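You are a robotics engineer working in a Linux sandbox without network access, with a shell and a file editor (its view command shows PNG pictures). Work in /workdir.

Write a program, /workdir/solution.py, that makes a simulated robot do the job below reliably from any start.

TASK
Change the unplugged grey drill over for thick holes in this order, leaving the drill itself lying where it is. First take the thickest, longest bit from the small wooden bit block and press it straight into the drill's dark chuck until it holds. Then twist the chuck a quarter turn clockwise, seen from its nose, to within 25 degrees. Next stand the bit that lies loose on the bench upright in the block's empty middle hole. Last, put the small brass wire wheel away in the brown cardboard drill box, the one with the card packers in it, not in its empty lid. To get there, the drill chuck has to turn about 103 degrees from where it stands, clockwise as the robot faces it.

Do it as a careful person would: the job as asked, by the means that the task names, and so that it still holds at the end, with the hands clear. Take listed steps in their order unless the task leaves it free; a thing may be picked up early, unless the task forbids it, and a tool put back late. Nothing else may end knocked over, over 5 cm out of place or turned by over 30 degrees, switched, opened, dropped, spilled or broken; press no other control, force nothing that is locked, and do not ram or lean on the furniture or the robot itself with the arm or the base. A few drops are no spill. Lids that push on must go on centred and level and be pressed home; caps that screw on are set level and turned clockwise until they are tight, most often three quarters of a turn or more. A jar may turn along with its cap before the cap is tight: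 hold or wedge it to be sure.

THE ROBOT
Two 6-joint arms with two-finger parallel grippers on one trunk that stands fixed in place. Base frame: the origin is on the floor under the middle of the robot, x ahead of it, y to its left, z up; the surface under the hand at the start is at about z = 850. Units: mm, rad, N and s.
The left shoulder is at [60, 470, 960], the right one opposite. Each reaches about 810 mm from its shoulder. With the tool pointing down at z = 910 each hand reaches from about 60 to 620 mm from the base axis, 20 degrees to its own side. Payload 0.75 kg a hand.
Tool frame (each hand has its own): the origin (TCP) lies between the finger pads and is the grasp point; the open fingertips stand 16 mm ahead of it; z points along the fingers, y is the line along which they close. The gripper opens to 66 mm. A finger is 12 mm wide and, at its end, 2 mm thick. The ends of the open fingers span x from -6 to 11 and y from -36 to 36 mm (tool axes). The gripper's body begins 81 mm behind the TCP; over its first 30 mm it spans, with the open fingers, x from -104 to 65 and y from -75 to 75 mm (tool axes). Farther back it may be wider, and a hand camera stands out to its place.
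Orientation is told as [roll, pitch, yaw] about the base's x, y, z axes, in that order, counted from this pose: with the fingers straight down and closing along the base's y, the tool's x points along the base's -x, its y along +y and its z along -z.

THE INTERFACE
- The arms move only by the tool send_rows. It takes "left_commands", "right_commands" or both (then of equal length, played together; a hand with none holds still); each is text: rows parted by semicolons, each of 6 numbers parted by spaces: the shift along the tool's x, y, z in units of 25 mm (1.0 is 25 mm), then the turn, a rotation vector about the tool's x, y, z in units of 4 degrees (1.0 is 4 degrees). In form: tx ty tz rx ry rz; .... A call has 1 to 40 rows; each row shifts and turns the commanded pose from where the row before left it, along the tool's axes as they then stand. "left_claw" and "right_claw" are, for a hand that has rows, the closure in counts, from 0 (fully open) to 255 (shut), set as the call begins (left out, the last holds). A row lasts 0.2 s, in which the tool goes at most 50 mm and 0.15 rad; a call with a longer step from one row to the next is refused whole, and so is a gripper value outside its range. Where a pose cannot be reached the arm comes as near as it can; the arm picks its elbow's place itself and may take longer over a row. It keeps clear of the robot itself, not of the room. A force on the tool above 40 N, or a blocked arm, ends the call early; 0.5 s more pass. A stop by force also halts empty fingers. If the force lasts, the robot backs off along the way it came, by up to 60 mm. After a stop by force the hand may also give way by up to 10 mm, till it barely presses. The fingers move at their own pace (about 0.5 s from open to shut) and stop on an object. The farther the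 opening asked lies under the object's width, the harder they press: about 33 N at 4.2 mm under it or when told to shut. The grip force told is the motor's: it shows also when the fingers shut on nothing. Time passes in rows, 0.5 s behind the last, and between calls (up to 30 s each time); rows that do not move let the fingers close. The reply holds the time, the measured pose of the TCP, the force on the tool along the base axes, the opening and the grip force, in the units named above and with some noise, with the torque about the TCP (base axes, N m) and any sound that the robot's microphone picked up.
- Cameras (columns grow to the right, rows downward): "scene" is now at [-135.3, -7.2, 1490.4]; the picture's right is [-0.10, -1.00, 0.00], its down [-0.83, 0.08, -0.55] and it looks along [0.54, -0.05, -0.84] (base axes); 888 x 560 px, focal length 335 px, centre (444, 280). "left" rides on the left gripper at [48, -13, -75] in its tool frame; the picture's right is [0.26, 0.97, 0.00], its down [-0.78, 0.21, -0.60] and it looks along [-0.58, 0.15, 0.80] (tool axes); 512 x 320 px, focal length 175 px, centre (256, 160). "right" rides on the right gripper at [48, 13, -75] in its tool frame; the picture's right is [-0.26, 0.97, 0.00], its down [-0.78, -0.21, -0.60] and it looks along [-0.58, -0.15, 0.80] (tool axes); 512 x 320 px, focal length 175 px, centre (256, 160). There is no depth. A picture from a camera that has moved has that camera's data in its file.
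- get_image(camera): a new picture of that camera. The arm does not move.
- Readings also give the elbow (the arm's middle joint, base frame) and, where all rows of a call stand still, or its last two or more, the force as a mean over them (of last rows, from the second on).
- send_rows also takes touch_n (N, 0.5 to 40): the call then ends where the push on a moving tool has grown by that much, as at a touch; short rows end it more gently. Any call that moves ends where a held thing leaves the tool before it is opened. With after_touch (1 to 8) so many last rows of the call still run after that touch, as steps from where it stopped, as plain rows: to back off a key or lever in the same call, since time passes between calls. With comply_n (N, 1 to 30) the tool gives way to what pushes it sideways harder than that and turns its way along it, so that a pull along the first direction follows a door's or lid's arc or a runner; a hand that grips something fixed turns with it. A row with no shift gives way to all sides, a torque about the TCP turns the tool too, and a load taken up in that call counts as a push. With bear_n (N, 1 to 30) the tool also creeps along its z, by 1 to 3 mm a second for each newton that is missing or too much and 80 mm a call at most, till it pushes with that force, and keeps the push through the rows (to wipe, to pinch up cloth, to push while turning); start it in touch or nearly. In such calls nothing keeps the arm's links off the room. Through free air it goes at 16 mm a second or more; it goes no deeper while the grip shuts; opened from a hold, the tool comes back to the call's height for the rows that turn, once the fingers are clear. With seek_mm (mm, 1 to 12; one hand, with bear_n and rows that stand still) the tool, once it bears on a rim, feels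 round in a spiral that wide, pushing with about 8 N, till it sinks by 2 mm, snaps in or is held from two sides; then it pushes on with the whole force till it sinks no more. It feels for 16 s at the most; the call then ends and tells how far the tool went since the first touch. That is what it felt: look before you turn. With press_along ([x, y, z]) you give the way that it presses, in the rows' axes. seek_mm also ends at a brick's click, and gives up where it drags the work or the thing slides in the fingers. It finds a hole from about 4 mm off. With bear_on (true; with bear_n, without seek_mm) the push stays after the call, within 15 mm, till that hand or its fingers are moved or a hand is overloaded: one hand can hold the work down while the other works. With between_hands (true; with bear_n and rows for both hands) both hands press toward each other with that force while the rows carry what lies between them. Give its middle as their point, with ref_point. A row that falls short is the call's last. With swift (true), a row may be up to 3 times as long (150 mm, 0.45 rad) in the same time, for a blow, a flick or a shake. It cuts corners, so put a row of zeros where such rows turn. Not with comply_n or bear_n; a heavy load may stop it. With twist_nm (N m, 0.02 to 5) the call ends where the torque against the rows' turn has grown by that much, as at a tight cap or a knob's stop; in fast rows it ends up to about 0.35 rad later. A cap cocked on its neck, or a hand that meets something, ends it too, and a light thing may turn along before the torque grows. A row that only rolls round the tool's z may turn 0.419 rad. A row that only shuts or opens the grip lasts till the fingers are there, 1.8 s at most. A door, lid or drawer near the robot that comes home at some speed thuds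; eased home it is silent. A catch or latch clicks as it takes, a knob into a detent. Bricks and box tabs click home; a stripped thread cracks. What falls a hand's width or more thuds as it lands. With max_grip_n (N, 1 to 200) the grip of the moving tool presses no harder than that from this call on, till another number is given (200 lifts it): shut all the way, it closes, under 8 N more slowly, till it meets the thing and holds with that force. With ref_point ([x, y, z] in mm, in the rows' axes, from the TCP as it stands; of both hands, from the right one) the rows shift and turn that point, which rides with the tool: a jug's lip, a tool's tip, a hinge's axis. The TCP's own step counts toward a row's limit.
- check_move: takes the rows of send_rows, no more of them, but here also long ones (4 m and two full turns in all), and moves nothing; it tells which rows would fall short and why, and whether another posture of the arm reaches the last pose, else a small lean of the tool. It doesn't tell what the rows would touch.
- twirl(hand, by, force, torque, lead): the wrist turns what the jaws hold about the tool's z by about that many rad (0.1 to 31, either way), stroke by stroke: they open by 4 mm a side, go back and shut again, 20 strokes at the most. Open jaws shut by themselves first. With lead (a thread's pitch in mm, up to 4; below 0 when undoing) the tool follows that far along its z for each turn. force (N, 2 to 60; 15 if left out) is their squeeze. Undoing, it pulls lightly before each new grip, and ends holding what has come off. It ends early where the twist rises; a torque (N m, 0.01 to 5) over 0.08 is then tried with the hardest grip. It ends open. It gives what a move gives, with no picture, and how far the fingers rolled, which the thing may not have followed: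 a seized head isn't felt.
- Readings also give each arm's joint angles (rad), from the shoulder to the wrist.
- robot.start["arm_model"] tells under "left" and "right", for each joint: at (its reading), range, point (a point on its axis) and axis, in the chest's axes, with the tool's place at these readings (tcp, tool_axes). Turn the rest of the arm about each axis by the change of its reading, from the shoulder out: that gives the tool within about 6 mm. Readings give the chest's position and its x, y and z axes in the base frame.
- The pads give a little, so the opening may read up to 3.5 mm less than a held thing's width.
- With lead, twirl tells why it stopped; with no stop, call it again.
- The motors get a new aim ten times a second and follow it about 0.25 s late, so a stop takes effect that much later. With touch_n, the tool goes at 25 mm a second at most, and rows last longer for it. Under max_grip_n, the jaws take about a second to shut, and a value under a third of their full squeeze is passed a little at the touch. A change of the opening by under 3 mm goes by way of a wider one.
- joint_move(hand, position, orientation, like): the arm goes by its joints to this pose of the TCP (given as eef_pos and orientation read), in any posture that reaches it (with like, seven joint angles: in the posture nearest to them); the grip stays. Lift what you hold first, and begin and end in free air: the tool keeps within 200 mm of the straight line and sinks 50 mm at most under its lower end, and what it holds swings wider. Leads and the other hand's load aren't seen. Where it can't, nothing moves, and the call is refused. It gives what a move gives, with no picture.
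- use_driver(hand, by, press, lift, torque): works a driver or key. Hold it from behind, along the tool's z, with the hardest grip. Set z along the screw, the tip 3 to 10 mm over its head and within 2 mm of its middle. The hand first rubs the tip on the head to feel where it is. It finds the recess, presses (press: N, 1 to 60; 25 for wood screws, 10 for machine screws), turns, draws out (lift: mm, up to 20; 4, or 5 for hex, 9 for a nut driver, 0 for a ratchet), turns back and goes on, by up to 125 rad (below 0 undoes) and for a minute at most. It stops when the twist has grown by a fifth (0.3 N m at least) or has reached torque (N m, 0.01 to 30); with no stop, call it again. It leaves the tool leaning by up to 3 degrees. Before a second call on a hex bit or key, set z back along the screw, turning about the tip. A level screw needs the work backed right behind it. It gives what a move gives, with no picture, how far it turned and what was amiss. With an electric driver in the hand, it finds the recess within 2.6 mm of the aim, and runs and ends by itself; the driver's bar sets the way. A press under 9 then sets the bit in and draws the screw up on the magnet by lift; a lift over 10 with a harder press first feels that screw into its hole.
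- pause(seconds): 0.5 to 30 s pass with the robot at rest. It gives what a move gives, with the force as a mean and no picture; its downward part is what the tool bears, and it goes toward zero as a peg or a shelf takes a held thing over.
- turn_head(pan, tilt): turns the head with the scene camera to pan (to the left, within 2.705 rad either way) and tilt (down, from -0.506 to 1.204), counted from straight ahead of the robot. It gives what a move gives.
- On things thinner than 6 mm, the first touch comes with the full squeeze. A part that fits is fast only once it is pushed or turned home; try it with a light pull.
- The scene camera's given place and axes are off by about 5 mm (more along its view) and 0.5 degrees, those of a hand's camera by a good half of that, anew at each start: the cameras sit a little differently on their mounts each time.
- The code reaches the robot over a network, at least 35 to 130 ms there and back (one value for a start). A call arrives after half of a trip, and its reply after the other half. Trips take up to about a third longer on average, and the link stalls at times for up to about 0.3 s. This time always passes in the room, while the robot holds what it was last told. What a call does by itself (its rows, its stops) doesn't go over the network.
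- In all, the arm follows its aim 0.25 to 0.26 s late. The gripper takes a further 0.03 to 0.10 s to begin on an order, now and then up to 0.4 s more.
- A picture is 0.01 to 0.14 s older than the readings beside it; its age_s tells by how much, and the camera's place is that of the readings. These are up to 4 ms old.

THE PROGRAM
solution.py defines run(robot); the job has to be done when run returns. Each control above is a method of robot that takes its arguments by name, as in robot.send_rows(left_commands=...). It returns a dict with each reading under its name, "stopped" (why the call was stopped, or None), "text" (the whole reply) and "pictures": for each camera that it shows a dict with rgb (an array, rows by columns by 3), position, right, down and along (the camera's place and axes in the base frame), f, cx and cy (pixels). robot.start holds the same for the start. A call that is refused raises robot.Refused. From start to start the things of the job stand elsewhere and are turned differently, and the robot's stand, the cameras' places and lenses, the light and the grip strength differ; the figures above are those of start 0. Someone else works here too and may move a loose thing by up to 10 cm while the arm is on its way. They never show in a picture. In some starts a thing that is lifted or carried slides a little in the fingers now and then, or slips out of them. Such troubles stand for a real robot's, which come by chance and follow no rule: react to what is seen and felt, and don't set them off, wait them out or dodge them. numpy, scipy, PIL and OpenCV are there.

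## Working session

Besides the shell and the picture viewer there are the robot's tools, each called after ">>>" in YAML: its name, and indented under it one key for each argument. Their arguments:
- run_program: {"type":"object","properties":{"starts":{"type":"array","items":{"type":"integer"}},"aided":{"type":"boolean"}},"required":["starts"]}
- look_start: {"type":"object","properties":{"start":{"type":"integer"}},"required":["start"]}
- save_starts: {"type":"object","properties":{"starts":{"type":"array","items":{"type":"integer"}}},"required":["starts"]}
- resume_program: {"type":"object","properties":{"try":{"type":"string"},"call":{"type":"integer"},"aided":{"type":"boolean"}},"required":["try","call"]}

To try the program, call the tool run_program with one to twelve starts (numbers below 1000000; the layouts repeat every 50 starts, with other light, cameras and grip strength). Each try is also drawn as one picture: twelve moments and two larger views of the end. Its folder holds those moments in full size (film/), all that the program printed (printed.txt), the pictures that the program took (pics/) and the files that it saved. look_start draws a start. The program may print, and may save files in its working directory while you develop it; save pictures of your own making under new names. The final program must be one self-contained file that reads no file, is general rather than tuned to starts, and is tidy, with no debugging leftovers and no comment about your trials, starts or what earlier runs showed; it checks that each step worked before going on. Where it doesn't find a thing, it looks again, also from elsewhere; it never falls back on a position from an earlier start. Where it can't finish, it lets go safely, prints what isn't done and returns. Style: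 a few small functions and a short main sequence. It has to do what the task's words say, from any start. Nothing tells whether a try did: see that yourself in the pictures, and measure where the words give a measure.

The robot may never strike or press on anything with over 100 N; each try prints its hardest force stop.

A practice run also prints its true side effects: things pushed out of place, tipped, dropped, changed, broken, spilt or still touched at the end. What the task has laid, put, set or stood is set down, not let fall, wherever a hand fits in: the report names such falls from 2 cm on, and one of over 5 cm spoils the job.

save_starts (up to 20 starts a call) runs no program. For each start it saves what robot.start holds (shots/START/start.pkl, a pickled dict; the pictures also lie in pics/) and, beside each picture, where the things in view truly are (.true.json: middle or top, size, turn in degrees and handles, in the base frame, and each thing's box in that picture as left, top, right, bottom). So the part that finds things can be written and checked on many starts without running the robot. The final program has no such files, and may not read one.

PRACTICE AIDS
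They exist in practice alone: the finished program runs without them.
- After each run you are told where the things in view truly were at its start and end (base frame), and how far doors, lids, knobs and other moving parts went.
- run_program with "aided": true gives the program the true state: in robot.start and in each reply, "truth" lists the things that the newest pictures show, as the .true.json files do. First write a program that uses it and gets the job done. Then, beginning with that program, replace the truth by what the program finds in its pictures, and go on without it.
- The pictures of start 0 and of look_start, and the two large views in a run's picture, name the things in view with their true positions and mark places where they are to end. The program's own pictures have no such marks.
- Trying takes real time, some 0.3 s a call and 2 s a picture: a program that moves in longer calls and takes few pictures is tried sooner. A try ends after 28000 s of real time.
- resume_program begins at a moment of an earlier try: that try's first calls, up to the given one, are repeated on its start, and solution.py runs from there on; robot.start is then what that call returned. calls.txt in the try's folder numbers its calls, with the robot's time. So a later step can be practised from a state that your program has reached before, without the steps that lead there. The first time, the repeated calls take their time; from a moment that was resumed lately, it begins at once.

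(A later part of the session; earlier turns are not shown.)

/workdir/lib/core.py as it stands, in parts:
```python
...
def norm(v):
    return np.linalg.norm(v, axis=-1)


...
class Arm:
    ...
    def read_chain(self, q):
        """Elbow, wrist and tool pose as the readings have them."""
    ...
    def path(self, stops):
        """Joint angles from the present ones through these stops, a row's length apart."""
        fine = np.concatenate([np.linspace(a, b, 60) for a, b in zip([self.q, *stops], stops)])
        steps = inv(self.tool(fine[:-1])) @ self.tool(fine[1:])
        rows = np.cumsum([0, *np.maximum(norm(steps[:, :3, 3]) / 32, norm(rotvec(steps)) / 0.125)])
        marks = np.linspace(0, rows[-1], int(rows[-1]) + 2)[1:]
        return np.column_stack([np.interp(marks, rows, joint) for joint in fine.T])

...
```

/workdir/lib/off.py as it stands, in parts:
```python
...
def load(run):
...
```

```bash
cd /workdir && cat exp/trace.py; cat tools/o.sh; cat lib/off.py; cat lib/rec.py; cat tools/mock.py
```

```text
# ======================= dev tracing (not part of the program) =======================
import sys;sys.path.insert(0,'/workdir/lib')
import devtrace
run=devtrace.install(globals())
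#!/bin/bash
# o.sh RUN [from to] : compact trace
sed -e 's/np.float64//g' -e 's/^\[ *\([0-9]*\) *\([0-9]*\) cpu *[0-9]* v[0-9]*\]/\1/' -e 's/  */ /g' -e 's/\[ /[/g' -e 's/ \]/]/g' -e 's/\( 99\)\{4,\}/ ../' /workdir/runs/$1/out.txt | awk -v a=${2:-0} -v b=${3:-9999} '{if($1+0>0)n=$1+0; if(n>=a&&n<=b)print}' | cut -c1-150
"""Dev only: load logs offline."""
import sys,pickle;sys.path.insert(0,'/workdir/lib')
from core import *
np.set_printoptions(precision=2,suppress=True,linewidth=200)
class Fake:
    def __init__(s,start): s.start=start
def load(run):
    import glob
    D=pickle.load(open(glob.glob(f'/workdir/runs/{run}/log.pkl')[0],'rb'))
    rig=Room(Fake(D['start']))
    H=[]
    for n,k,r in D['log']:
        if 'left_eef_pos' in r: rig.left.note(r);rig.right.note(r)
        if n=='get_image':H.append({a:(a.q,a.width) for a in (rig.left,rig.right)})
    for d,h in zip(D['views'],H):
        T=d['told'];v=View(dict(rgb=d['rgb'],f=d['f'],cx=d['lens'][0,2]+.5,cy=d['lens'][1,2]+.5,position=T[:3,3],right=T[:3,0],down=T[:3,1],along=T[:3,2]),getattr(rig,d['arm']) if d['arm'] else None)
        v.tag=d['tag'];v.hands=dict(zip((rig.left,rig.right),d['hands'])) if run>='020' else h;v.matches=d['matches'];rig.views.append(v)
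        if d.get('width') is not None: v.width=d['width']
        if rig.reference is None and v.arm is None: rig.reference=v
    rig.errors=D['errors'];rig.assume(rig.errors)
    return rig,D
def crop(v,c,r,size=600,gamma=1,draw=()):
    u=v.project(c) if len(c)==3 else np.array(c,float)
    if len(c)==3: r=r*v.f/max(20,(np.array(c)-v.place)@v.pose[:3,2])
    s=size/(2*r);M=np.array([[s,0,size/2-s*u[0]],[0,s,size/2-s*u[1]]])
    im=cv2.warpAffine(v.rgb,M,(size,size),flags=cv2.INTER_CUBIC)
    im=np.ascontiguousarray((255*(im/255.)**gamma).astype(np.uint8)[...,::-1])
    for pts,col in draw:
        pts=np.asarray(pts)
        if not len(pts):continue
        for p in (v.project(pts.reshape(-1,3)) if pts.shape[-1]==3 else pts):
            cv2.circle(im,tuple(int(a*16) for a in np.clip(M@[*p,1],-1e5,1e5)),20,col,-1,cv2.LINE_AA,4)
    return im
def sheet(ims,cols,out='view/a.png',labels=None):
    ims=[np.ascontiguousarray(i) for i in ims]
    for i,l in zip(ims,labels or []):cv2.putText(i,str(l),(4,18),0,.55,(0,255,255),1)
    while len(ims)%cols:ims.append(ims[0]*0)
    cv2.imwrite('/workdir/'+out,np.vstack([np.hstack(ims[i:i+cols]) for i in range(0,len(ims),cols)]))
def rect(v,o,ex,ey,xr,yr,s,gamma=.55,grid=10):
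    xs=np.arange(xr[0],xr[1],1/s);ys=np.arange(yr[0],yr[1],1/s)
    P=np.array(o)+xs[None,:,None]*ex+ys[:,None,None]*ey
    uv=v.project(P).astype(np.float32)
    im=cv2.remap(v.rgb,uv[...,0],uv[...,1],cv2.INTER_CUBIC)
    im=np.ascontiguousarray((255*(im/255.)**gamma).astype(np.uint8)[...,::-1]);g=im.copy()
    if grid:
      for x in range(int(np.ceil(xr[0]/grid))*grid,xr[1],grid):cv2.line(g,(int((x-xr[0])*s),0),(int((x-xr[0])*s),9999),(0,255,0) if x else (0,0,255))
      for y in range(int(np.ceil(yr[0]/grid))*grid,yr[1],grid):cv2.line(g,(0,int((y-yr[0])*s)),(9999,int((y-yr[0])*s)),(0,255,0) if y else (0,0,255))
    return cv2.addWeighted(im,.6,g,.4,0)

def shot(k):
    import json,glob
    S=pickle.load(open(f'/workdir/shots/{k}/start.pkl','rb'));rig=Rig(Fake(S))
    v=View(S['pictures']['scene']);rig.keep(v)
    J=json.load(open(glob.glob(f'/workdir/shots/{k}/**/*scene*.true.json',recursive=True)[0]))
    J=J if isinstance(J,list) else [x for x in J.values() if isinstance(x,list)][0]
    return rig,{t['name']+('_top' if 'top' in t else ''):t for t in J}
def show(m,lo,hi):
    return cv2.applyColorMap(np.uint8(np.clip((m-lo)/(hi-lo),0,1)*255).T[::-1,::-1].copy(),cv2.COLORMAP_VIRIDIS)
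def ground(R):
    R.bare=np.concatenate([v.hit(v.matches[0]) for v in R.views[:15] if v.matches]);R.front=np.percentile(R.bare[:,0],.3)-20
def places_at(R,D,fitno):
    P={p.name:p for p in(DRILL,BLOCK,THICK_BIT,LOOSE_BIT,WHEEL,BOX)}
    for f in D['extra']['fits'][:fitno]:
        if f['by']=='confirm' and f['part'] in P:R.places[P[f['part']]]=f['result']
def drawn(v,part,place,r=70,size=400,gamma=.7):
    return crop(v,apply(place,part.middle),r,size,gamma,[(apply(place,outline(part,place,v)[0]),(0,255,0))])
def surveyed(run):
    import os
    R,D=load(run);ground(R);f=f'/tmp/surveyed_{run}.pkl';P=(DRILL,BLOCK,LOOSE_BIT,WHEEL,BOX)
    if not os.path.exists(f):
        A=R.views;V=R.views=A[:15]
        for p in P:R.search(p,V,candidates(p,V))
        R.map_clutter();R.map_cord();R.views=A
        pickle.dump(([R.places[p] for p in P],R.clutter,R.cord),open(f,'wb'))
    pl,R.clutter,R.cord=pickle.load(open(f,'rb'));R.places=dict(zip(P,pl))
    for a in R.arms:a.q=a.joints(R.high_pose(a,*R.PARK));a.width=66
    return R,D
"""Dev only: records every call and the views."""
import pickle,time,sys,traceback,numpy as np
np.set_printoptions(precision=2,suppress=True,linewidth=200)
class Rec:
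    def __init__(s,robot):
        s._r=robot;s.start=robot.start;s.Refused=robot.Refused;s.log=[];s.truth={};s.t=0;s._note(robot.start);s.rig=None;s.states=[];s.truth0=None
    def _note(s,r):
        for t in r.get('truth') or []: s.truth[t['name']+('_top' if 'top' in t else '')]=t
        s.t=r.get('time',s.t)
    def __getattr__(s,n):
        def f(**k):
            if s.rig: s.states.append((len(s.log),[(a.q.copy(),a.aim.copy(),a.width) for a in (s.rig.left,s.rig.right)],len(s.rig.views),s.rig.errors.copy()))
            try: r=getattr(s._r,n)(**k)
            except s.Refused as e: print('   [refused %s: %s]'%(n,e));raise
            s._note(r);s.last=r
            s.log.append((n,k,{a:b for a,b in r.items() if a!='pictures'}))
            if r.get('stopped'):print('   [call %d %s stopped: %s]'%(len(s.log),n,r['stopped']))
            for a in r:
                if 'sound' in a or 'heard' in a: print('   [call %d %s: %s]'%(len(s.log),a,r[a]))
            return r
        return f
def dump(rec,rig,extra=None):
    V=[dict(rgb=v.rgb,pose=v.pose,told=v.told,f=v.f,lens=v.lens,q=v.q,arm=v.arm.name if v.arm else None,tag=getattr(v,'tag',None),matches=v.matches,width=getattr(v,'width',None),hands=list(v.hands.values())) for v in rig.views] if rig else []
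    pickle.dump(dict(start=rec.start,log=rec.log,views=V,errors=rig.errors if rig else None,truth=rec.truth,truth0=rec.truth0,extra=extra,states=rec.states),open('log.pkl','wb'))
def layout(rec):
    L=pickle.load(open('/workdir/lib/layouts.pkl','rb'))
    return int(np.argmin([sum(np.linalg.norm(np.subtract(T[n]['centre'],rec.truth[n]['centre'])) for n in('drill bit block','wire wheel','electric drill') if n in T and n in rec.truth)+1e3*sum(n not in T and n in rec.truth for n in('drill bit block','wire wheel')) for T in L]))
"""mock.py RUN : dry-run solution.py on a kinematic mock; survey from the recorded run, later vision stubbed"""
import sys,os,pickle,glob,numpy as np,importlib.util
from scipy.spatial.transform import Rotation as Ro
sys.path.insert(0,'/workdir/lib');import off,devtrace
rig0,D=off.load(sys.argv[1]);FD=np.diag([-1.,1,-1])
class M:
    class Refused(Exception):pass
    start=D['start']
    def __init__(s):
        s.T={};s.w={};s.t=0;s.n=0
        for h in('left','right'):
            T=np.eye(4);T[:3,3]=s.start[h+'_eef_pos'];T[:3,:3]=Ro.from_euler('xyz',s.start[h+'_orientation']).as_matrix()@FD;s.T[h]=T;s.w[h]=66
        s.q={h:getattr(rig0,h).read_joints(T) for h,T in s.T.items()}
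    def real(s,h):
        a=getattr(rig0,h);aim=a.read_joints(s.T[h]);s.q[h]=np.clip(s.q[h],aim-a.lag(aim,np.ones(6)),aim-a.lag(aim,-np.ones(6)));return a.read_chain(s.q[h])[2]
    def r(s):
        s.t+=.6;r=dict(time=s.t,stopped=None,text='')
        for h in s.T:
            T=s.real(h);r.update({h+'_eef_pos':T[:3,3],h+'_orientation':Ro.from_matrix(T[:3,:3]@FD).as_euler('xyz'),h+'_width':s.w[h],h+'_force':[0,0,0],h+'_grip_force':0,h+'_joint angles':[0]*7})
        return r
    def send_rows(s,**k):
        stack=[f.name for f in __import__('traceback').extract_stack()]
        for h in s.T:
            if h+'_commands' in k:
                rows=[np.array(x.split(),float) for x in k[h+'_commands'].split(';')];assert len(rows)<=40
                for x in rows:
                    if np.linalg.norm(x[:3])*25>50 or np.linalg.norm(x[3:])*np.radians(4)>.15: raise s.Refused('long row')
                for x in rows:
                    S=np.eye(4);S[:3,3]=x[:3]*25;S[:3,:3]=Ro.from_rotvec(x[3:]*np.radians(4)).as_matrix();s.T[h]=s.T[h]@S;s.t+=.2;s.real(h)
            if h+'_claw' in k: s.w[h]=max(32 if 'twist_stroke' in stack else 47 if 'box_wheel' in stack else 5,66*(1-k[h+'_claw']/255))
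        s.n+='press_home' in stack
        return dict(s.r(),**({'heard':'snap'} if s.n==6 and 'press_home' in stack else {}))
    def joint_move(s,hand,position,orientation,**k):
        s.T[hand][:3,3]=position;s.T[hand][:3,:3]=Ro.from_euler('xyz',orientation).as_matrix()@FD;return s.r()
    def pause(s,**k):return s.r()
    turn_head=pause
    def get_image(s,camera):
        v=[v for v in D['views'] if (v['arm'] or 'scene')==camera][0]
        T=v['told'] if camera=='scene' else s.real(camera)@getattr(rig0,camera).mount
        return dict(stopped=None,pictures={camera:dict(rgb=v['rgb'],f=v['f'],cx=v['lens'][0,2]+.5,cy=v['lens'][1,2]+.5,position=T[:3,3],right=T[:3,0],down=T[:3,1],along=T[:3,2])})
os.makedirs('/tmp/mock',exist_ok=True);os.chdir('/tmp/mock')
G={'__name__':'solution'};exec(compile(open('/workdir/solution.py').read().split('# ======================= dev')[0],'/workdir/solution.py','exec'),G)
Room=G['Room'];sv=Room.survey;Room.match=lambda *a:False
def survey(s):
    V=rig0.views[:11 if '019'<sys.argv[1]<'020' else 15];m={rig0.left:s.left,rig0.right:s.right,None:None}
    for v in V: v.__class__=G['View'];v.arm=m[v.arm];v.hands={m[a]:b for a,b in v.hands.items()};v.real=True
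    s.views+=V;s.reference=V[0];s.errors=rig0.errors;s.assume(s.errors);sv(s);return V
Room.survey=survey
fit,cl,mc=G['fit'],G['clearness'],Room.map_cord
G['fit']=lambda p,g,V,s=None:fit(p,g,V,s) if hasattr(V[-1],'real') else g
G['clearness']=lambda p,g,V:cl(p,g,V) if hasattr(V[-1],'real') else 1/(1+1e-3*np.linalg.norm(g[:3,3]-(D.get('truth0') or D['truth'])['thick drill bit']['centre']))
G['right_way_round']=lambda p,g,V:g
def map_cord(s):
    V=s.views;s.views=[v for v in V if hasattr(v,'real')];mc(s);s.views=V
Room.map_cord=map_cord
devtrace.install(G)(M())
```

```bash
cd /workdir && for s in 3 10; do echo == $s; grep -nE "DROPPED|EXTRA|Trying|layout" runs/022_start$s/printed.txt | cut -c1-220; done; nproc; free -g
```

```text
== 3
== 10
2
               total        used        free      shared  buff/cache   available
Mem:               3           0           3           0           0           3
Swap:              0           0           0
```

```bash
cd /workdir && cat lib/devtrace.py; for s in 3 10; do echo == $s; tools/o.sh 022_start$s | grep -nE "DROPPED|EXTRA|Trying|layout" | cut -c1-220; done
```

```text
"""Dev only: wraps the program with a watchdog, a trace and a log."""
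from rec import *
import signal,faulthandler,functools,os
def install(G):
    S={}
    def say(*a): print('[%4d %5.0f cpu%4.0f v%d]'%(len(S['rec'].log),S['rec'].t,time.process_time(),len(S['rec'].rig.views)),*a)
    G['say']=say
    def wrap(owner,name,after):
        get=owner.get if isinstance(owner,dict) else lambda n:getattr(owner,n,None)
        f=get(name)
        if f is None:return
        @functools.wraps(f)
        def g(*a,**k):
            n=len(S['rec'].log);r=f(*a,**k)
            try: after(r,n,*a,**k)
            except Exception as e: print('trace error',name,repr(e))
            return r
        owner.__setitem__(name,g) if isinstance(owner,dict) else setattr(owner,name,g)
    Room,Arm=G['Room'],G['Arm'];A=np.array
    init=Room.__init__
    def init2(s,r): init(s,r);S['rec'].rig=s
    Room.__init__=init2
    S['fits']=[]
    def vid(v): return [i for i,w in enumerate(S['rec'].rig.views) if w.rgb is v.rgb][0]
    NAME={'thick bit':('thick drill bit',-53),'loose bit':('medium drill bit',-47),'drill':('drill chuck nose',7),'chuck':('drill chuck nose',7),'bit block':('drill bit block',-15),'wire wheel':('wire wheel',-20),'drill box':('cardboard drill box',-37)}
    def tr(n):
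        t=S['rec'].truth.get(n)
        return '' if not t else '%s %s %s %s'%(n.split()[0],A(t['centre'],int),t.get('yaw',t.get('now')),t.get('tilt',''))
    def f_fit(r,n,part,guess,views,spread=None):
        ids=[vid(v) for v in views];riding=views[0] is not S['rec'].rig.views[ids[0]]
        S['fits'].append(dict(part=part.name,guess=guess,ids=ids,poses=[v.pose for v in views],spread=spread,result=r,truth=dict(S['rec'].truth),by=sys._getframe(2).f_code.co_name,call=n))
        if S['fits'][-1]['by']=='search': S['fits'].pop();return
        nm,z=NAME.get(part.name,('',0));t=S['rec'].truth.get(nm);p=S['rec'].rig.right.tool()@r if riding else r
        say('fit#%d'%(len(S['fits'])-1),part.name,r[:3,3].round(1),'d',G['apply'](np.linalg.inv(guess),r[:3,3]).round(1),'c %.2f'%G['clearness'](part,r,views),
            A([G['clearness'](part,r,[v]) for v in views[-4:]]),'err',(G['apply'](p,[0,0,z])-t['centre']).round(1) if t else '')
    wrap(G,'fit',f_fit)
    def f_search(r,n,room,part,views,guesses,spread=None):
        if r: f_fit(room.places[part],n,part,room.places[part],views,spread)
        else: say('search',part.name,'nothing of',len(guesses))
    wrap(Room,'search',f_search)
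    def f_choose(r,n,room,options,opening=None,but=None):
        who=sys._getframe(2).f_code.co_name;arm=r[0]
        c=room.clearances(arm.hand(opening or arm.width)+arm.load(),r[1],room.obstacles(arm,but)).min(1)
        if who!='inspect' or c.min()<20: say('choose',who,arm.name,'clear',np.minimum(c,99).astype(int),'q',arm.joints(r[1][-1]),*[np.round(x,2) for x in r[2:] if np.ndim(x)<2])
    wrap(Room,'choose',f_choose)
    follow=Arm.follow
    def follow2(arm,path,*a,**k):
        room=S['rec'].rig
        if sys._getframe(1).f_code.co_name=='travel':
            c=room.clearances(arm.hand(arm.width)+arm.load(),arm.tool(path),room.obstacles(arm)).min(0)
            if c.min()<14: say('travel',arm.name,'clear',np.minimum(c,99).astype(int))
        return follow(arm,path,*a,**k)
    Arm.follow=follow2
    wrap(Arm,'settle',lambda r,n,arm,goal,point=np.zeros(3),*a,**k:say('settle',arm.name,len(S['rec'].log)-n,arm.gap(goal,point).round(1),tr('drill bit block') if arm.held else ''))
    wrap(Arm,'press',lambda r,n,arm,goal,point,force:say('press',arm.name,force.round(0),'at',G['apply'](arm.tool(),point).round(1),'gap',arm.gap(goal,point).round(1),'F',S['rec'].last[arm.name+'_force'],tr('thick drill bit') if arm.name=='right' else tr('drill chuck')))
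    wrap(Arm,'grip',lambda r,n,arm,o,*a:o==0 and say('grip',arm.name,r))
    wrap(Arm,'withdraw',lambda r,n,arm,*a:say('let go',arm.name,tr('drill chuck'),tr('electric drill'),'twisted %.1f'%np.degrees(S['rec'].rig.twisted)))
    for st in ('chuck_thick_bit','twist_chuck','stand_loose_bit','box_wheel'):
        wrap(G,st,lambda r,n,room,st=st:say('DONE',st,*[tr(x) for x in('thick drill bit','drill chuck','medium drill bit','drill bit block','wire wheel')]))
    real=G['run']
    def run(robot):
        out=sys.stdout;sys.stdout=open('out.txt','w',buffering=1)
        def late(*a): raise KeyboardInterrupt('watchdog')
        limit=G.get('LIMIT',3000)
        faulthandler.dump_traceback_later(limit+90,exit=True,file=sys.stdout)
        try: signal.signal(signal.SIGALRM,late);signal.alarm(limit)
        except ValueError: print('no alarm')
        rec=S['rec']=Rec(robot);t0=time.time()
        try: G.get('main',real)(rec)
        except BaseException: print("\n".join(l for l in traceback.format_exc().split("\n") if "^^" not in l))
        signal.alarm(0);faulthandler.cancel_dump_traceback_later()
        say('END real %.0f s'%(time.time()-t0))
        dump(rec,rec.rig,dict(fits=S['fits'],cord=rec.rig.cord,places={p.name:v for p,v in rec.rig.places.items()}))
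    return run
== 3
1:layout 3
15:83 DROPPED thick drill bit {'centre': [483.0, -341.0, 911.0], 'yaw': -27.0, 'tilt': 0, 'foot_top_z': [858.0, 964.0]}
25:113 DROPPED thick drill bit {'centre': [529.0, -174.0, 854.0], 'yaw': 84.0, 'tilt': 90, 'foot_top_z': [848.0, 859.0]}
33:Trying to take thick: the ends of the thick bit cannot be told apart
35:146 EXTRA views
43:175 DROPPED wire wheel {'centre': [448.0, 240.0, 874.0], 'yaw': 22.0, 'tilt': 0, 'foot_top_z': [850.0, 899.0]}
52:Trying to take wheel: the wire wheel is no longer where it was
54:203 EXTRA views
== 10
1:layout 10
15:79 DROPPED thick drill bit {'centre': [466.0, -417.0, 911.0], 'yaw': -50.0, 'tilt': 0, 'foot_top_z': [858.0, 964.0]}
25:108 DROPPED thick drill bit {'centre': [468.0, -394.0, 884.0], 'yaw': 1.0, 'tilt': 91, 'foot_top_z': [878.0, 889.0]}
41:149 DROPPED thick drill bit {'centre': [340.0, -116.0, 854.0], 'yaw': 56.0, 'tilt': 90, 'foot_top_z': [848.0, 859.0]}
59:208 DROPPED wire wheel {'centre': [316.0, 71.0, 874.0], 'yaw': -128.0, 'tilt': 0, 'foot_top_z': [850.0, 899.0]}
68:240 DROPPED wire wheel {'centre': [466.0, 44.0, 874.0], 'yaw': -176.0, 'tilt': 180, 'foot_top_z': [850.0, 899.0]}
91:Trying to take wheel: the wire wheel is nowhere to be seen
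```

```bash
cd /workdir && tools/o.sh 022_start3 100; echo; tools/o.sh 022_start10 100
```

```text
101 settle right 4 [-0.1 -0.2 -0.5] 
102 grip right 6.5
104 choose drops right clear [42 93 42 99 47 96 99 99 99] q [0.67 0.55 1.39 -0.72 1.38 -1.27]
110 let go right drill [388 29 883] 1.1 electric [494 63 877] 0.0 11 twisted 0.0
113 DROPPED thick drill bit {'centre': [529.0, -174.0, 854.0], 'yaw': 84.0, 'tilt': 90, 'foot_top_z': [848.0, 859.0]}
122 fit#13 bit block [440.3 -326.1 880.3] d [-1. 0.1 -0.] c 0.58 [0.5 0.59 0.61] err [-2.6 1.9 0.3]
122 fit#14 thick bit [480.1 -339.7 858.4] d [-0. 0.1 -0.] c -0.04 [-0.08 -0.07 0.02] err [-50.4 -166.9 57.4]
122 fit#15 thick bit [401. -312.1 858.2] d [-0.2 0.4 0.] c 0.14 [0.21 0.11 0.09] err [-127.4 -136.4 57.2]
128 fit#16 thick bit [496.5 -358.8 854.] d [-0. -2. -3.9] c -0.05 [-0.06 -0.04] err [-58.8 -138.8 -0.]
128 search thick bit nothing of 6
128 fit#17 thick bit [393.3 -198.6 886.7] d [0. 0. 0.] c 0.41 [0.52 -0.1] err [-187.4 -19.1 22.6]
134 fit#18 thick bit [395.8 -183.6 887.] d [0. -15.2 0.9] c 0.32 [0.43 0.2] err [-185.2 -8.8 23.]
Trying to take thick: the ends of the thick bit cannot be told apart
136 let go right drill [388 29 883] 1.1 electric [494 63 877] 0.0 11 twisted 0.0
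146 EXTRA views
149 let go right drill [388 29 883] 1.1 electric [494 63 877] 0.0 11 twisted 0.0
157 fit#19 wire wheel [447.3 240.4 893.8] d [-0.1 0.3 -0.5] c 0.59 [0.71 0.44] err [-3.4 1.7 -0.2]
157 choose take left clear [22 31 54 39 80 99 45 99] q [-0.88 0.62 1.41 0.87 1.33 -2.]
161 fit#20 wire wheel [447.3 240.4 893.7] d [-0.1 0. -0.1] c 0.53 [0.71 0.44 0.42] err [-3.5 1.7 -0.3]
164 settle left 2 [-0.3 0. -0.2] 
165 grip left 48.6
172 let go left drill [388 29 883] 1.1 electric [494 63 877] 0.0 11 twisted 0.0
175 DROPPED wire wheel {'centre': [448.0, 240.0, 874.0], 'yaw': 22.0, 'tilt': 0, 'foot_top_z': [850.0, 899.0]}
 [call 179 heard: thud, thud, thud]
181 fit#21 wire wheel [444.9 244.3 877.5] d [5.7 2.6 -1.1] c -0.04 [-0.02 -0.05] err [-5. -150.1 -5.8]
181 fit#22 wire wheel [531.2 116.2 880.7] d [0. 0. 0.] c 0.29 [0.21 0.39] err [57.7 -292. -2.6]
181 fit#23 wire wheel [530.8 116.7 881.6] d [1. -0.4 -0.] c 0.29 [0.21 0.39] err [57.3 -291.8 -1.7]
187 fit#24 wire wheel [535.9 114.3 877.6] d [-6. 1.4 2.9] c 0.34 [0.32 0.34] err [61.7 -295.8 -4.7]
187 choose take left clear [1 1 26 0 10 28 30 99] q [-0.54 1.14 0.38 -0.33 1.56 2.85]
188 travel left clear [99 .. 44 18 1]
191 fit#25 wire wheel [536. 114.5 877.4] d [-0.2 -0.2 0.] c 0.21 [0.32 0.35 -0.05] err [61.8 -295.6 -4.8]
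Trying to take wheel: the wire wheel is no longer where it was
193 let go left drill [388 29 883] 1.1 electric [494 63 877] 0.0 11 twisted 0.0
203 EXTRA views
203 END real 584 s

105 let go right drill [374 -73 877] 12.8 electric [485 -79 892] -21.0 9 twisted 0.0
108 DROPPED thick drill bit {'centre': [468.0, -394.0, 884.0], 'yaw': 1.0, 'tilt': 91, 'foot_top_z': [878.0, 889.0]}
117 fit#13 bit block [431.4 -389.2 880.5] d [-1.3 -0.3 -0.1] c 0.49 [0.54 0.49 0.43] err [-6.5 -5.2 0.5]
117 fit#14 thick bit [457.5 -422.2 858.4] d [0.1 -0.2 0.] c 0.03 [-0.06 0.05 0.06] err [-9.7 -28.6 27.4]
117 fit#15 thick bit [405.4 -356. 858.6] d [0.2 -0.1 -0.] c 0.07 [0.05 0.09 0.05] err [-63.7 38.8 27.6]
123 fit#16 thick bit [457.1 -458.3 854.] d [-0. 2.7 4.8] c 0.17 [0.41 -0.14] err [-11.4 -11.3 -30.]
123 fit#17 thick bit [479.1 -384.2 854.] d [-0. 0. -0.] c 0.22 [-0.05 0.49] err [13.2 -43.1 -30.]
123 fit#18 thick bit [479.5 -384.2 853.9] d [-0.1 0.5 -0.1] c 0.22 [-0.03 0.49] err [13.2 -43.2 -30.1]
123 fit#19 thick bit [462. -452.9 884.8] d [-0. 0. 0.] c 0.48 [0.38 0.58] err [-7.1 -5.9 0.5]
129 fit#20 thick bit [462.1 -453.2 884.6] d [-0.1 -0.1 0.3] c 0.57 [0.57 0.55] err [-7.1 -6.2 0.3]
129 choose take right clear [1 6 15 42 22 32 46 99] q [0.49 0.62 1.38 -0.58 1.48 -0.94]
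133 fit#21 thick bit [462.1 -453.1 884.5] d [-0.2 -0.1 -0.1] c 0.56 [0.57 0.55 0.53] err [-7. -6.1 0.2]
137 settle right 3 [0.2 0.4 -0.1] 
138 grip right 6.8
140 choose drops right clear [99 ..] q [1.23 0.56 1.33 -0.65 1.4 -1.21]
 [call 142 heard: thud]
146 let go right drill [374 -73 877] 12.8 electric [485 -79 892] -21.0 9 twisted 0.0
149 DROPPED thick drill bit {'centre': [340.0, -116.0, 854.0], 'yaw': 56.0, 'tilt': 90, 'foot_top_z': [848.0, 859.0]}
158 fit#22 bit block [431.5 -389.5 880.8] d [0.2 -0.1 0.3] c 0.53 [0.54 0.5 0.54] err [-6.4 -5.4 0.8]
158 fit#23 thick bit [457.5 -422.3 858.7] d [-0.1 -0.1 -0.] c -0.04 [0.04 -0.08 -0.04] err [117.4 -305.2 57.7]
158 fit#24 thick bit [405.6 -356.3 858.8] d [0. -0.2 0.] c 0.09 [0.13 0.05 0.09] err [64.3 -241.7 57.8]
164 fit#25 thick bit [380.1 -150.6 854.1] d [0.1 3.4 6.4] c 0.53 [0.52 0.52] err [-3.6 -4.7 0.2]
164 choose take right clear [0 0 33 11 68 29 99 99] q [1.13 0.63 1.38 -0.5 1.23 -1.19]
168 fit#26 thick bit [380.2 -150.8 854.1] d [-0. 0.1 0.2] c 0.52 [0.51 0.52 0.49] err [-3.6 -5. 0.4]
170 settle right 1 [0.1 -0.1 0.5] 
171 grip right 6.8
176 choose set_down right clear [17 17 60 44 48 93 99 99 0] q [0.93 0.5 1.41 -0.1 1.31 -0.85]
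179 settle right 1 [0.2 0.5 0.5] drill [438 -384 865] -51.0 0
181 let go right drill [374 -73 877] 12.8 electric [485 -79 892] -21.0 9 twisted 0.0
189 fit#27 wire wheel [316.1 64.7 894.] d [-0.4 -0.3 -0.8] c 0.41 [0.47 0.34] err [-1.7 -4.3 0.]
189 choose take left clear [30 31 55 54 81 99 58 99] q [-0.79 0.4 1.75 -0.97 0.68 1.58]
193 fit#28 wire wheel [316.3 64.6 894.1] d [-0.1 -0. 0.] c 0.46 [0.5 0.32 0.52] err [-1.5 -4.6 0.1]
197 settle left 3 [-0.4 0.2 -0.3] 
198 grip left 47.6
205 let go left drill [374 -73 877] 12.8 electric [485 -79 892] -21.0 9 twisted 0.0
208 DROPPED wire wheel {'centre': [316.0, 71.0, 874.0], 'yaw': -128.0, 'tilt': 0, 'foot_top_z': [850.0, 899.0]}
214 fit#29 wire wheel [315.1 61.8 875.1] d [3. -2.8 -1.2] c 0.07 [0.18 -0.04] err [9.8 -23.3 -8.3]
214 fit#30 wire wheel [313.9 66.5 893.9] d [0. 0. 0.] c 0.51 [0.59 0.42] err [-1.6 -4.7 -0.]
214 fit#31 wire wheel [313.9 66.6 893.9] d [0.1 0. -0.1] c 0.51 [0.59 0.42] err [-1.6 -4.6 -0.1]
220 fit#32 wire wheel [313.5 66.5 894.2] d [-0.3 0.2 0.3] c 0.65 [0.74 0.53] err [-2.6 -4.3 0.2]
220 choose take left clear [27 32 55 56 83 99 60 99] q [-0.79 0.4 1.74 -0.95 0.69 1.55]
224 fit#33 wire wheel [313.8 66.5 894.] d [0.2 -0.2 -0.2] c 0.61 [0.71 0.54 0.52] err [-2.3 -4.6 0.]
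228 settle left 3 [-0. 0.1 0.] 
229 grip left 47.5
240 DROPPED wire wheel {'centre': [466.0, 44.0, 874.0], 'yaw': -176.0, 'tilt': 180, 'foot_top_z': [850.0, 899.0]}
246 fit#34 wire wheel [400.3 138.6 870.7] d [-1.1 -1.3 -2.8] c -0.08 [-0.1 -0.06] err [-77.1 108.1 -12.7]
246 fit#35 wire wheel [423.9 89.3 893.7] d [-0. 0. 0.] c 0.26 [0.26 0.] err [-42. 45.1 -0.3]
246 fit#36 wire wheel [424.1 89. 893.6] d [-0.1 0.4 -0.1] c 0.27 [0.27 0.] err [-41.8 44.6 -0.4]
246 fit#37 wire wheel [228.8 225.9 882.4] d [0. 0. 0.] c 0.51 [0. 0.51] err [-218.8 181. 0.6]
252 fit#38 wire wheel [228.8 231.3 879.5] d [-3.2 5. -0.9] c -0.01 [-0.04 0.02] err [-219. 185.6 -2.6]
255 fit#39 wire wheel [431.4 35. 894.5] d [0. 0. 0.] c 0.31 [0.31] err [-34.6 -9. 0.5]
261 fit#40 wire wheel [426.9 28.9 892.2] d [-7.5 -1.3 -2.3] c 0.01 [-0.09 0.1] err [-38.9 -15.3 -1.8]
261 fit#41 wire wheel [443.3 39.6 871.1] d [-0. 0. -0.] c 0.23 [0.27 0.18] err [-6.3 2. -12.2]
261 fit#42 wire wheel [443.6 39.5 871.3] d [0.3 -0.2 -0.2] c 0.23 [0.28 0.16] err [-6.1 2.2 -12.2]
267 fit#43 wire wheel [445.8 41.6 870.6] d [0.7 1.1 -2.8] c 0.10 [0.03 0.16] err [-3.6 3.5 -12.8]
317 fit#44 wire wheel [732.9 28.9 869.] d [0. 0. -0.] c 0.17 [0.14 0. 0.5 0.33] err [274.2 0.9 -14.6]
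317 choose inspect left clear [17 20 30 48 43 66 99 99] q [-0.48 1.1 0.59 -0.21 0.72 -1.89]
320 choose inspect left clear [17 20 30 48 43 66 99 99] q [-0.48 1.1 0.59 -0.21 0.72 -1.89]
323 fit#45 wire wheel [731.4 29.6 872.2] d [2.8 1.7 1.5] c 0.14 [0.13 0.15] err [271.1 2.2 -11.5]
323 fit#46 wire wheel [741.5 35.7 875.4] d [0. -0. 0.] c 0.19 [0.19 0.19] err [287.1 5. -8.1]
323 fit#47 wire wheel [741. 35.9 876.] d [0.4 0.5 0.5] c 0.20 [0.21 0.19] err [286.7 5.1 -7.5]
323 fit#48 wire wheel [736.3 42.5 881.5] d [0. 0. 0.] c 0.34 [0.32 0.34] err [281.7 -14.1 -3.]
323 choose inspect left clear [3 9 25 49 46 78 99 99] q [-0.5 1.2 0.36 -0.17 0.84 -1.96]
323 travel left clear [3]
326 choose inspect left clear [3 9 25 49 46 78 99 99] q [-0.5 1.2 0.36 -0.17 0.84 -1.96]
326 travel left clear [3]
329 fit#49 wire wheel [738.6 43.8 880.3] d [-0.7 2.7 -1.2] c 0.20 [0.19 0.2] err [284.3 -12.7 -4.2]
Trying to take wheel: the wire wheel is nowhere to be seen
 [call 331 send_rows stopped: stopped in row 3 (left hand): the force on the tool passed its limit at 40 N (the readings are from after the stop); the
Traceback (most recent call last):
 File "/workdir/lib/devtrace.py", line 69, in run
 try: G.get('main',real)(rec)
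 File "solution.py", line 1338, in main
 drops(rec)
 File "solution.py", line 1330, in drops
 back_off(room,arm);extra(room,arm,rec,'wire wheel');break
 File "solution.py", line 1273, in back_off
 arm.withdraw()
 File "/workdir/lib/devtrace.py", line 14, in g
 n=len(S['rec'].log);r=f(*a,**k)
 File "solution.py", line 293, in withdraw
 self.move(ahead(self.tool(), -APPROACH))
 File "solution.py", line 284, in move
 self.follow(self.joints(straight(self.tool() @ hold, goal @ hold, step) @ inv(hold)))
 File "/workdir/lib/devtrace.py", line 52, in follow2
 return follow(arm,path,*a,**k)
 File "solution.py", line 271, in follow
 self.send([*aims, aims[-1]])
 File "solution.py", line 228, in send
 raise Trouble(f"the {self.name} arm was stopped ({reply['stopped']})")
<run_path>.Trouble: the left arm was stopped (stopped in row 3 (left hand): the force on the tool passed its limit at 40 N (the readings are from afte

331 END real 925 s
```

```bash
cd /workdir && cat > /tmp/n1.py <<'E'
import sys;sys.path.insert(0,'lib')
from off import *
N=pickle.load(open('/tmp/nudges.pkl','rb'))
print(len(N));print(N[0])
E
python3 /tmp/n1.py; tools/o.sh 022_start0 | sed -n 1,75p
```

```text
649
(0, 3, array([ 0.09, -0.37,  1.84,  0.01,  1.66,  0.09]), array([ 0.09, -0.37,  1.84,  0.01,  1.66,  0.09]), array([ 0.09, -0.38,  1.83,  0.01,  1.66,  0.09]), array([ 0.1 , -0.38,  1.84,  0.  ,  1.66,  0.1 ]), array([ 0.  , -0.01, -0.  , -0.  , -0.  ,  0.  ]), array([0.  , 0.01, 0.01, 0.  , 0.  , 0.  ]))
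layout 0
50 fit#0 drill [352.7 -61.2 873.8] d [0. 0. 0.] c 0.68 [0.74 0.84 0.77 0.85] err [4.2 2.2 0.5]
50 fit#1 bit block [481.2 -371.6 880.9] d [0. -0. 0.] c 0.61 [0. 0. 0.55 0.56] err [5.2 2.4 0.9]
50 fit#2 loose bit [367.3 -278. 853.2] d [0. -0. 0.] c 0.67 [0.57 0. 0.62 0.71] err [4.3 1.9 0.3]
50 fit#3 wire wheel [392.7 199.6 894.1] d [0. 0. 0.] c 0.73 [0. 0. 0. 0.] err [1.9 1.7 0.2]
50 fit#4 drill box [619.6 211.9 924.9] d [0. 0. 0.] c 0.51 [0.56 0.07 0.45 0.49] err [0.7 2.3 0.9]
60 fit#5 bit block [481.8 -371.5 880.6] d [0.3 0.5 -0.2] c 0.56 [0.61 0.57 0.49] err [5.8 2.5 0.6]
60 fit#6 thick bit [509. -403.5 858.5] d [0. -0.2 0.1] c 0.38 [0.36 0.37 0.35] err [6.3 2.2 0.5]
60 fit#7 thick bit [454.8 -339.2 858.6] d [0.1 -0. -0.] c 0.09 [0.08 0.06 0.14] err [-49.5 68. 0.6]
60 choose take right clear [21 21 44 44 17 99 48 27] q [-0.12 0.28 1.88 1.18 0.68 -1.64]
64 fit#8 thick bit [509. -403.7 858.] d [0.2 0.1 0.5] c 0.33 [0.34 0.36 0.37 0.25] err [6.2 1.9 0.]
71 settle right 6 [0.2 -0. 0.6] 
72 grip right 6.7
76 fit#9 drill [353.4 -61.5 874.] d [0.1 0. 0.7] c 0.80 [0.8] err [4.9 1.9 0.6]
77 choose insert_thick_bit right clear [3 6 18 29 26 16 86 73 3] q [1.32 0.72 1.52 -1.03 1.04 -0.66] 0.35
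87 fit#10 thick bit [45.5 -0. 40.2] d [-0.3 -0. 1.] c 0.48 [0.47 0.47 0.45] err [4.7 0.8 -0.2]
87 fit#11 thick bit [45.6 -0. 40.3] d [0. 0. 0.1] c 0.48 [0.46 0.48 0.44] err [4.8 0.8 -0.3]
87 fit#12 drill [353.6 -61.1 873.8] d [-0.2 -0.5 0.1] c 0.66 [0.77 0.47 0.64 0.5] err [5.1 2.3 0.4]
 [refused joint_move: it found no way there; nothing moved]
90 settle right 2 [-0. 0.4 1.] drill [475 -373 865] -50.0 0
 [refused joint_move: it found no way there; nothing moved]
96 fit#13 thick bit [44.1 0.1 38.9] d [0.1 0.1 -2.] c 0.45 [0.45] err [3.3 1.2 -0.2]
Trying to press the thick bit into the chuck: the thick bit has slid in the fingers
98 let go left drill [374 -73 877] 12.8 electric [485 -79 892] -21.0 9 twisted 0.0
103 fit#14 drill [353. -61.2 875.2] d [1.4 0.3 -0.3] c 0.67 [0.67] err [4.5 2.2 1.8]
104 choose insert_thick_bit right clear [4 8 19 30 27 17 87 74 2] q [1.33 0.72 1.52 -1.03 1.04 -0.66] 0.35
114 fit#15 thick bit [44.8 0.2 39.3] d [0.3 0.2 -1.3] c 0.47 [0.49 0.47 0.29] err [3.6 1.7 0.2]
114 fit#16 thick bit [44.5 0.1 39.2] d [-0.1 -0.1 -0.2] c 0.47 [0.5 0.48 0.26] err [3.4 1.8 0.1]
114 fit#17 drill [353.3 -61.7 874.2] d [-1. 0.3 0.3] c 0.64 [0.67 0.48 0.58 0.71] err [4.8 1.8 0.9]
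119 settle right 4 [-0.6 0.7 0.7] drill [475 -373 865] -50.0 0
125 fit#18 thick bit [44.6 0.2 39.1] d [0.1 0.1 -0.] c 0.48 [0.48] err [3. 1. 0.3]
125 fit#19 chuck [353.3 -61.3 874.2] d [0. -0.4 -0.2] c 0.42 [0.41 0.42] err [4.8 2.2 0.9]
125 fit#20 thick bit [44.4 0.2 39.5] d [-0.3 0. 0.] c 0.49 [0.5 0.46] err [3.3 1.2 -0.]
131 settle right 6 [-0.3 -0.4 -0.1] drill [475 -373 865] -50.0 0
132 press right [0. -0. 0.] at [353. -60.7 873.7] gap [1.3 -0.9 0.6] F [-0.6, 4.5, -4.0] thick [300 -43 868] 70.0 96
134 fit#21 drill [353.7 -60.6 874.2] d [-0. -0.8 0.1] c 0.48 [0.48] err [5.2 2.9 0.9]
135 press right [2. -1. 0.] at [356.8 -63.2 874.4] gap [-2.1 1.4 -0.] F [2.1, 15.5, -5.0] thick [304 -45 868] 70.0 96
137 fit#22 drill [355.9 -57.3 874.2] d [-0.1 -3.9 0.8] c 0.39 [0.39] err [5.4 5.3 3.]
138 press right [2. -1. 0.] at [359. -64.2 875.] gap [-0.1 0.8 -0.2] F [0.2, 17.3, -5.2] thick [306 -47 869] 70.0 94
140 fit#23 drill [354.2 -62.5 874.4] d [0.1 5.4 0.2] c 0.48 [0.48] err [4.8 1.1 0.]
141 press right [2. -1. 0.] at [362.9 -66.1 875.8] gap [-1.9 1.8 -0.7] F [1.6, 15.6, -3.7] thick [310 -48 870] 70.0 96
143 fit#24 drill [353.9 -62.6 874.4] d [0. 0.2 -0.2] c 0.51 [0.51] err [4.5 1. 0.1]
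 [call 144 heard: snap]
144 press right [2. -1. 0.] at [365.3 -65.9 875.2] gap [-0.1 0.1 0.3] F [0.8, 17.9, -3.2] thick [313 -49 869] 72.0 96
147 let go right drill [376 -72 877] 10.3 electric [487 -75 892] -20.0 9 twisted 0.0
153 fit#25 drill [354.8 -61.6 875.3] d [0.8 -1.3 0.6] c 0.64 [0.7 0.54] err [4.4 1.2 0.8]
153 fit#26 thick bit [364.4 -64.8 876.1] d [-0. -0. -2.8] c 0.37 [0.35 0.36] err [2.7 0.8 1.1]
153 DONE chuck_thick_bit thick [312 -48 870] 72.0 96 drill [376 -72 877] 10.3 medium [316 -280 853] -90.0 90 drill [475 -373 865] -50.0 0 wire [391 19
154 choose plan_stroke right clear [6 6 22 24 35 21 93 96] q [1.15 0.44 1.76 -1.02 0.68 -0.75] [-20 30 1] 0.86
158 fit#27 drill [354.2 -61. 875.4] d [0.2 -0.3 -0.8] c 0.47 [0.47] err [3.7 1.6 1.]
160 settle right 1 [0.2 0.2 0.2] 
161 grip right 32.9
164 let go right drill [377 -73 877] -42.3 electric [488 -70 892] -16.0 9 twisted 49.4
164 choose plan_stroke right clear [6 6 24 22 37 47 41 98] q [1.14 0.44 1.76 -1.02 0.69 2.4] [-20 30 -1] 0.87
168 fit#28 drill [354.1 -62.8 875.5] d [0. 1.7 0.6] c 0.43 [0.43] err [2.8 3.2 2.1]
172 settle right 3 [0.3 0.6 1.] 
173 grip right 33.0
176 let go right drill [378 -73 876] -105.1 electric [489 -61 891] -12.0 8 twisted 99.1
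182 fit#29 drill [356. -66.1 873.] d [-2.8 2.6 2.5] c 0.68 [0.75 0.59] err [3.8 1.4 0.7]
182 fit#30 thick bit [369. -69.2 874.4] d [-0.1 0.4 0.4] c 0.39 [0.42 0.33] err [5.5 0.9 1.4]
182 DONE twist_chuck thick [312 -59 867] -110.0 97 drill [378 -73 876] -105.1 medium [316 -280 853] -90.0 90 drill [475 -373 865] -50.0 0 wire [391 19
189 fit#31 loose bit [367.3 -279.3 853.2] d [-0. 1.3 0.] c 0.49 [0.54 0.4] err [4.3 1. 0.3]
189 choose take right clear [0 0 26 26 53 27 98 89] q [1.01 0.02 2.32 -1.02 0.72 -1.3]
193 fit#32 loose bit [367.5 -279.1 853.2] d [-0. -0.1 0.2] c 0.48 [0.51 0.4 0.48] err [4.5 1.1 0.2]
200 settle right 6 [0.3 -0.2 -1.2] 
201 grip right 4.6
202 choose insert_loose_bit right clear [44 47 57 72 55 60 99 99 47] q [1.23 0.18 2.21 -1.46 0.55 -0.41]
212 fit#33 loose bit [44.3 -0.4 50.1] d [-0.5 -0.4 1.2] c 0.65 [0.55 0.73 0.57] err [4.1 1.1 0.7]
212 fit#34 loose bit [44.3 -0.4 50.1] d [0. 0. -0.] c 0.66 [0.56 0.73 0.57] err [4.1 1.1 0.8]
219 fit#35 bit block [481.4 -371. 880.7] d [-0.6 0. 0.1] c 0.50 [0.46 0.53] err [6.4 2. 0.7]
219 choose insert_loose_bit right clear [30 31 81 81 49 99 36 12 2] q [-0.26 0.52 1.52 0.9 1.42 -2.02] [0.79 1.57]
223 settle right 2 [0. 0.3 1.1] drill [475 -373 865] -50.0 0
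225 fit#36 loose bit [43.8 -0.2 49.9] d [-0.2 0.2 -0.5] c 0.64 [0.64] err [7.1 1.8 0.5]
225 fit#37 bit block [481.3 -371.7 880.6] d [0.5 -0.5 -0.1] c 0.62 [0.62] err [6.3 1.3 0.6]
232 settle right 7 [0.1 -0.4 -0.2] drill [475 -373 865] -50.0 0
```

```bash
cd /workdir && cat > /tmp/n1.py <<'E'
import sys;sys.path.insert(0,'lib')
from off import *
import matplotlib;matplotlib.use('Agg');import matplotlib.pyplot as P
N=pickle.load(open('/tmp/nudges.pkl','rb'))
R,D=load('022_start0');arm=R.right
q0,q,aim,prev,mid,half=[np.array([n[i] for n in N]) for i in range(2,8)]
reach=norm((arm.read_chain(q)[1]-arm.shoulder)[:,:2])
f,ax=P.subplots(2,3,figsize=(16,10))
for j,a in enumerate(ax.ravel()):
    d=(q-q0)[:,j]*1e3;r=(aim-q-mid)[:,j]*1e3
    a.scatter(reach[abs(d)<.5],r[abs(d)<.5],c='0.7',s=6);a.scatter(reach[d>.5],r[d>.5],c='r',s=8);a.scatter(reach[d<-.5],r[d<-.5],c='b',s=8)
    a.scatter(reach,half[:,j]*1e3,c='k',s=1);a.scatter(reach,-half[:,j]*1e3,c='k',s=1);a.set_ylim(-40,40) if j==1 else a.set_ylim(-15,15);a.grid()
P.tight_layout();P.savefig('view/a.png',dpi=75)
E
python3 /tmp/n1.py
```

```text
Traceback (most recent call last):
  File "/tmp/n1.py", line 3, in <module>
    import matplotlib;matplotlib.use('Agg');import matplotlib.pyplot as P
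    ^^^^^^^^^^^^^^^^^
ModuleNotFoundError: No module named 'matplotlib'
```

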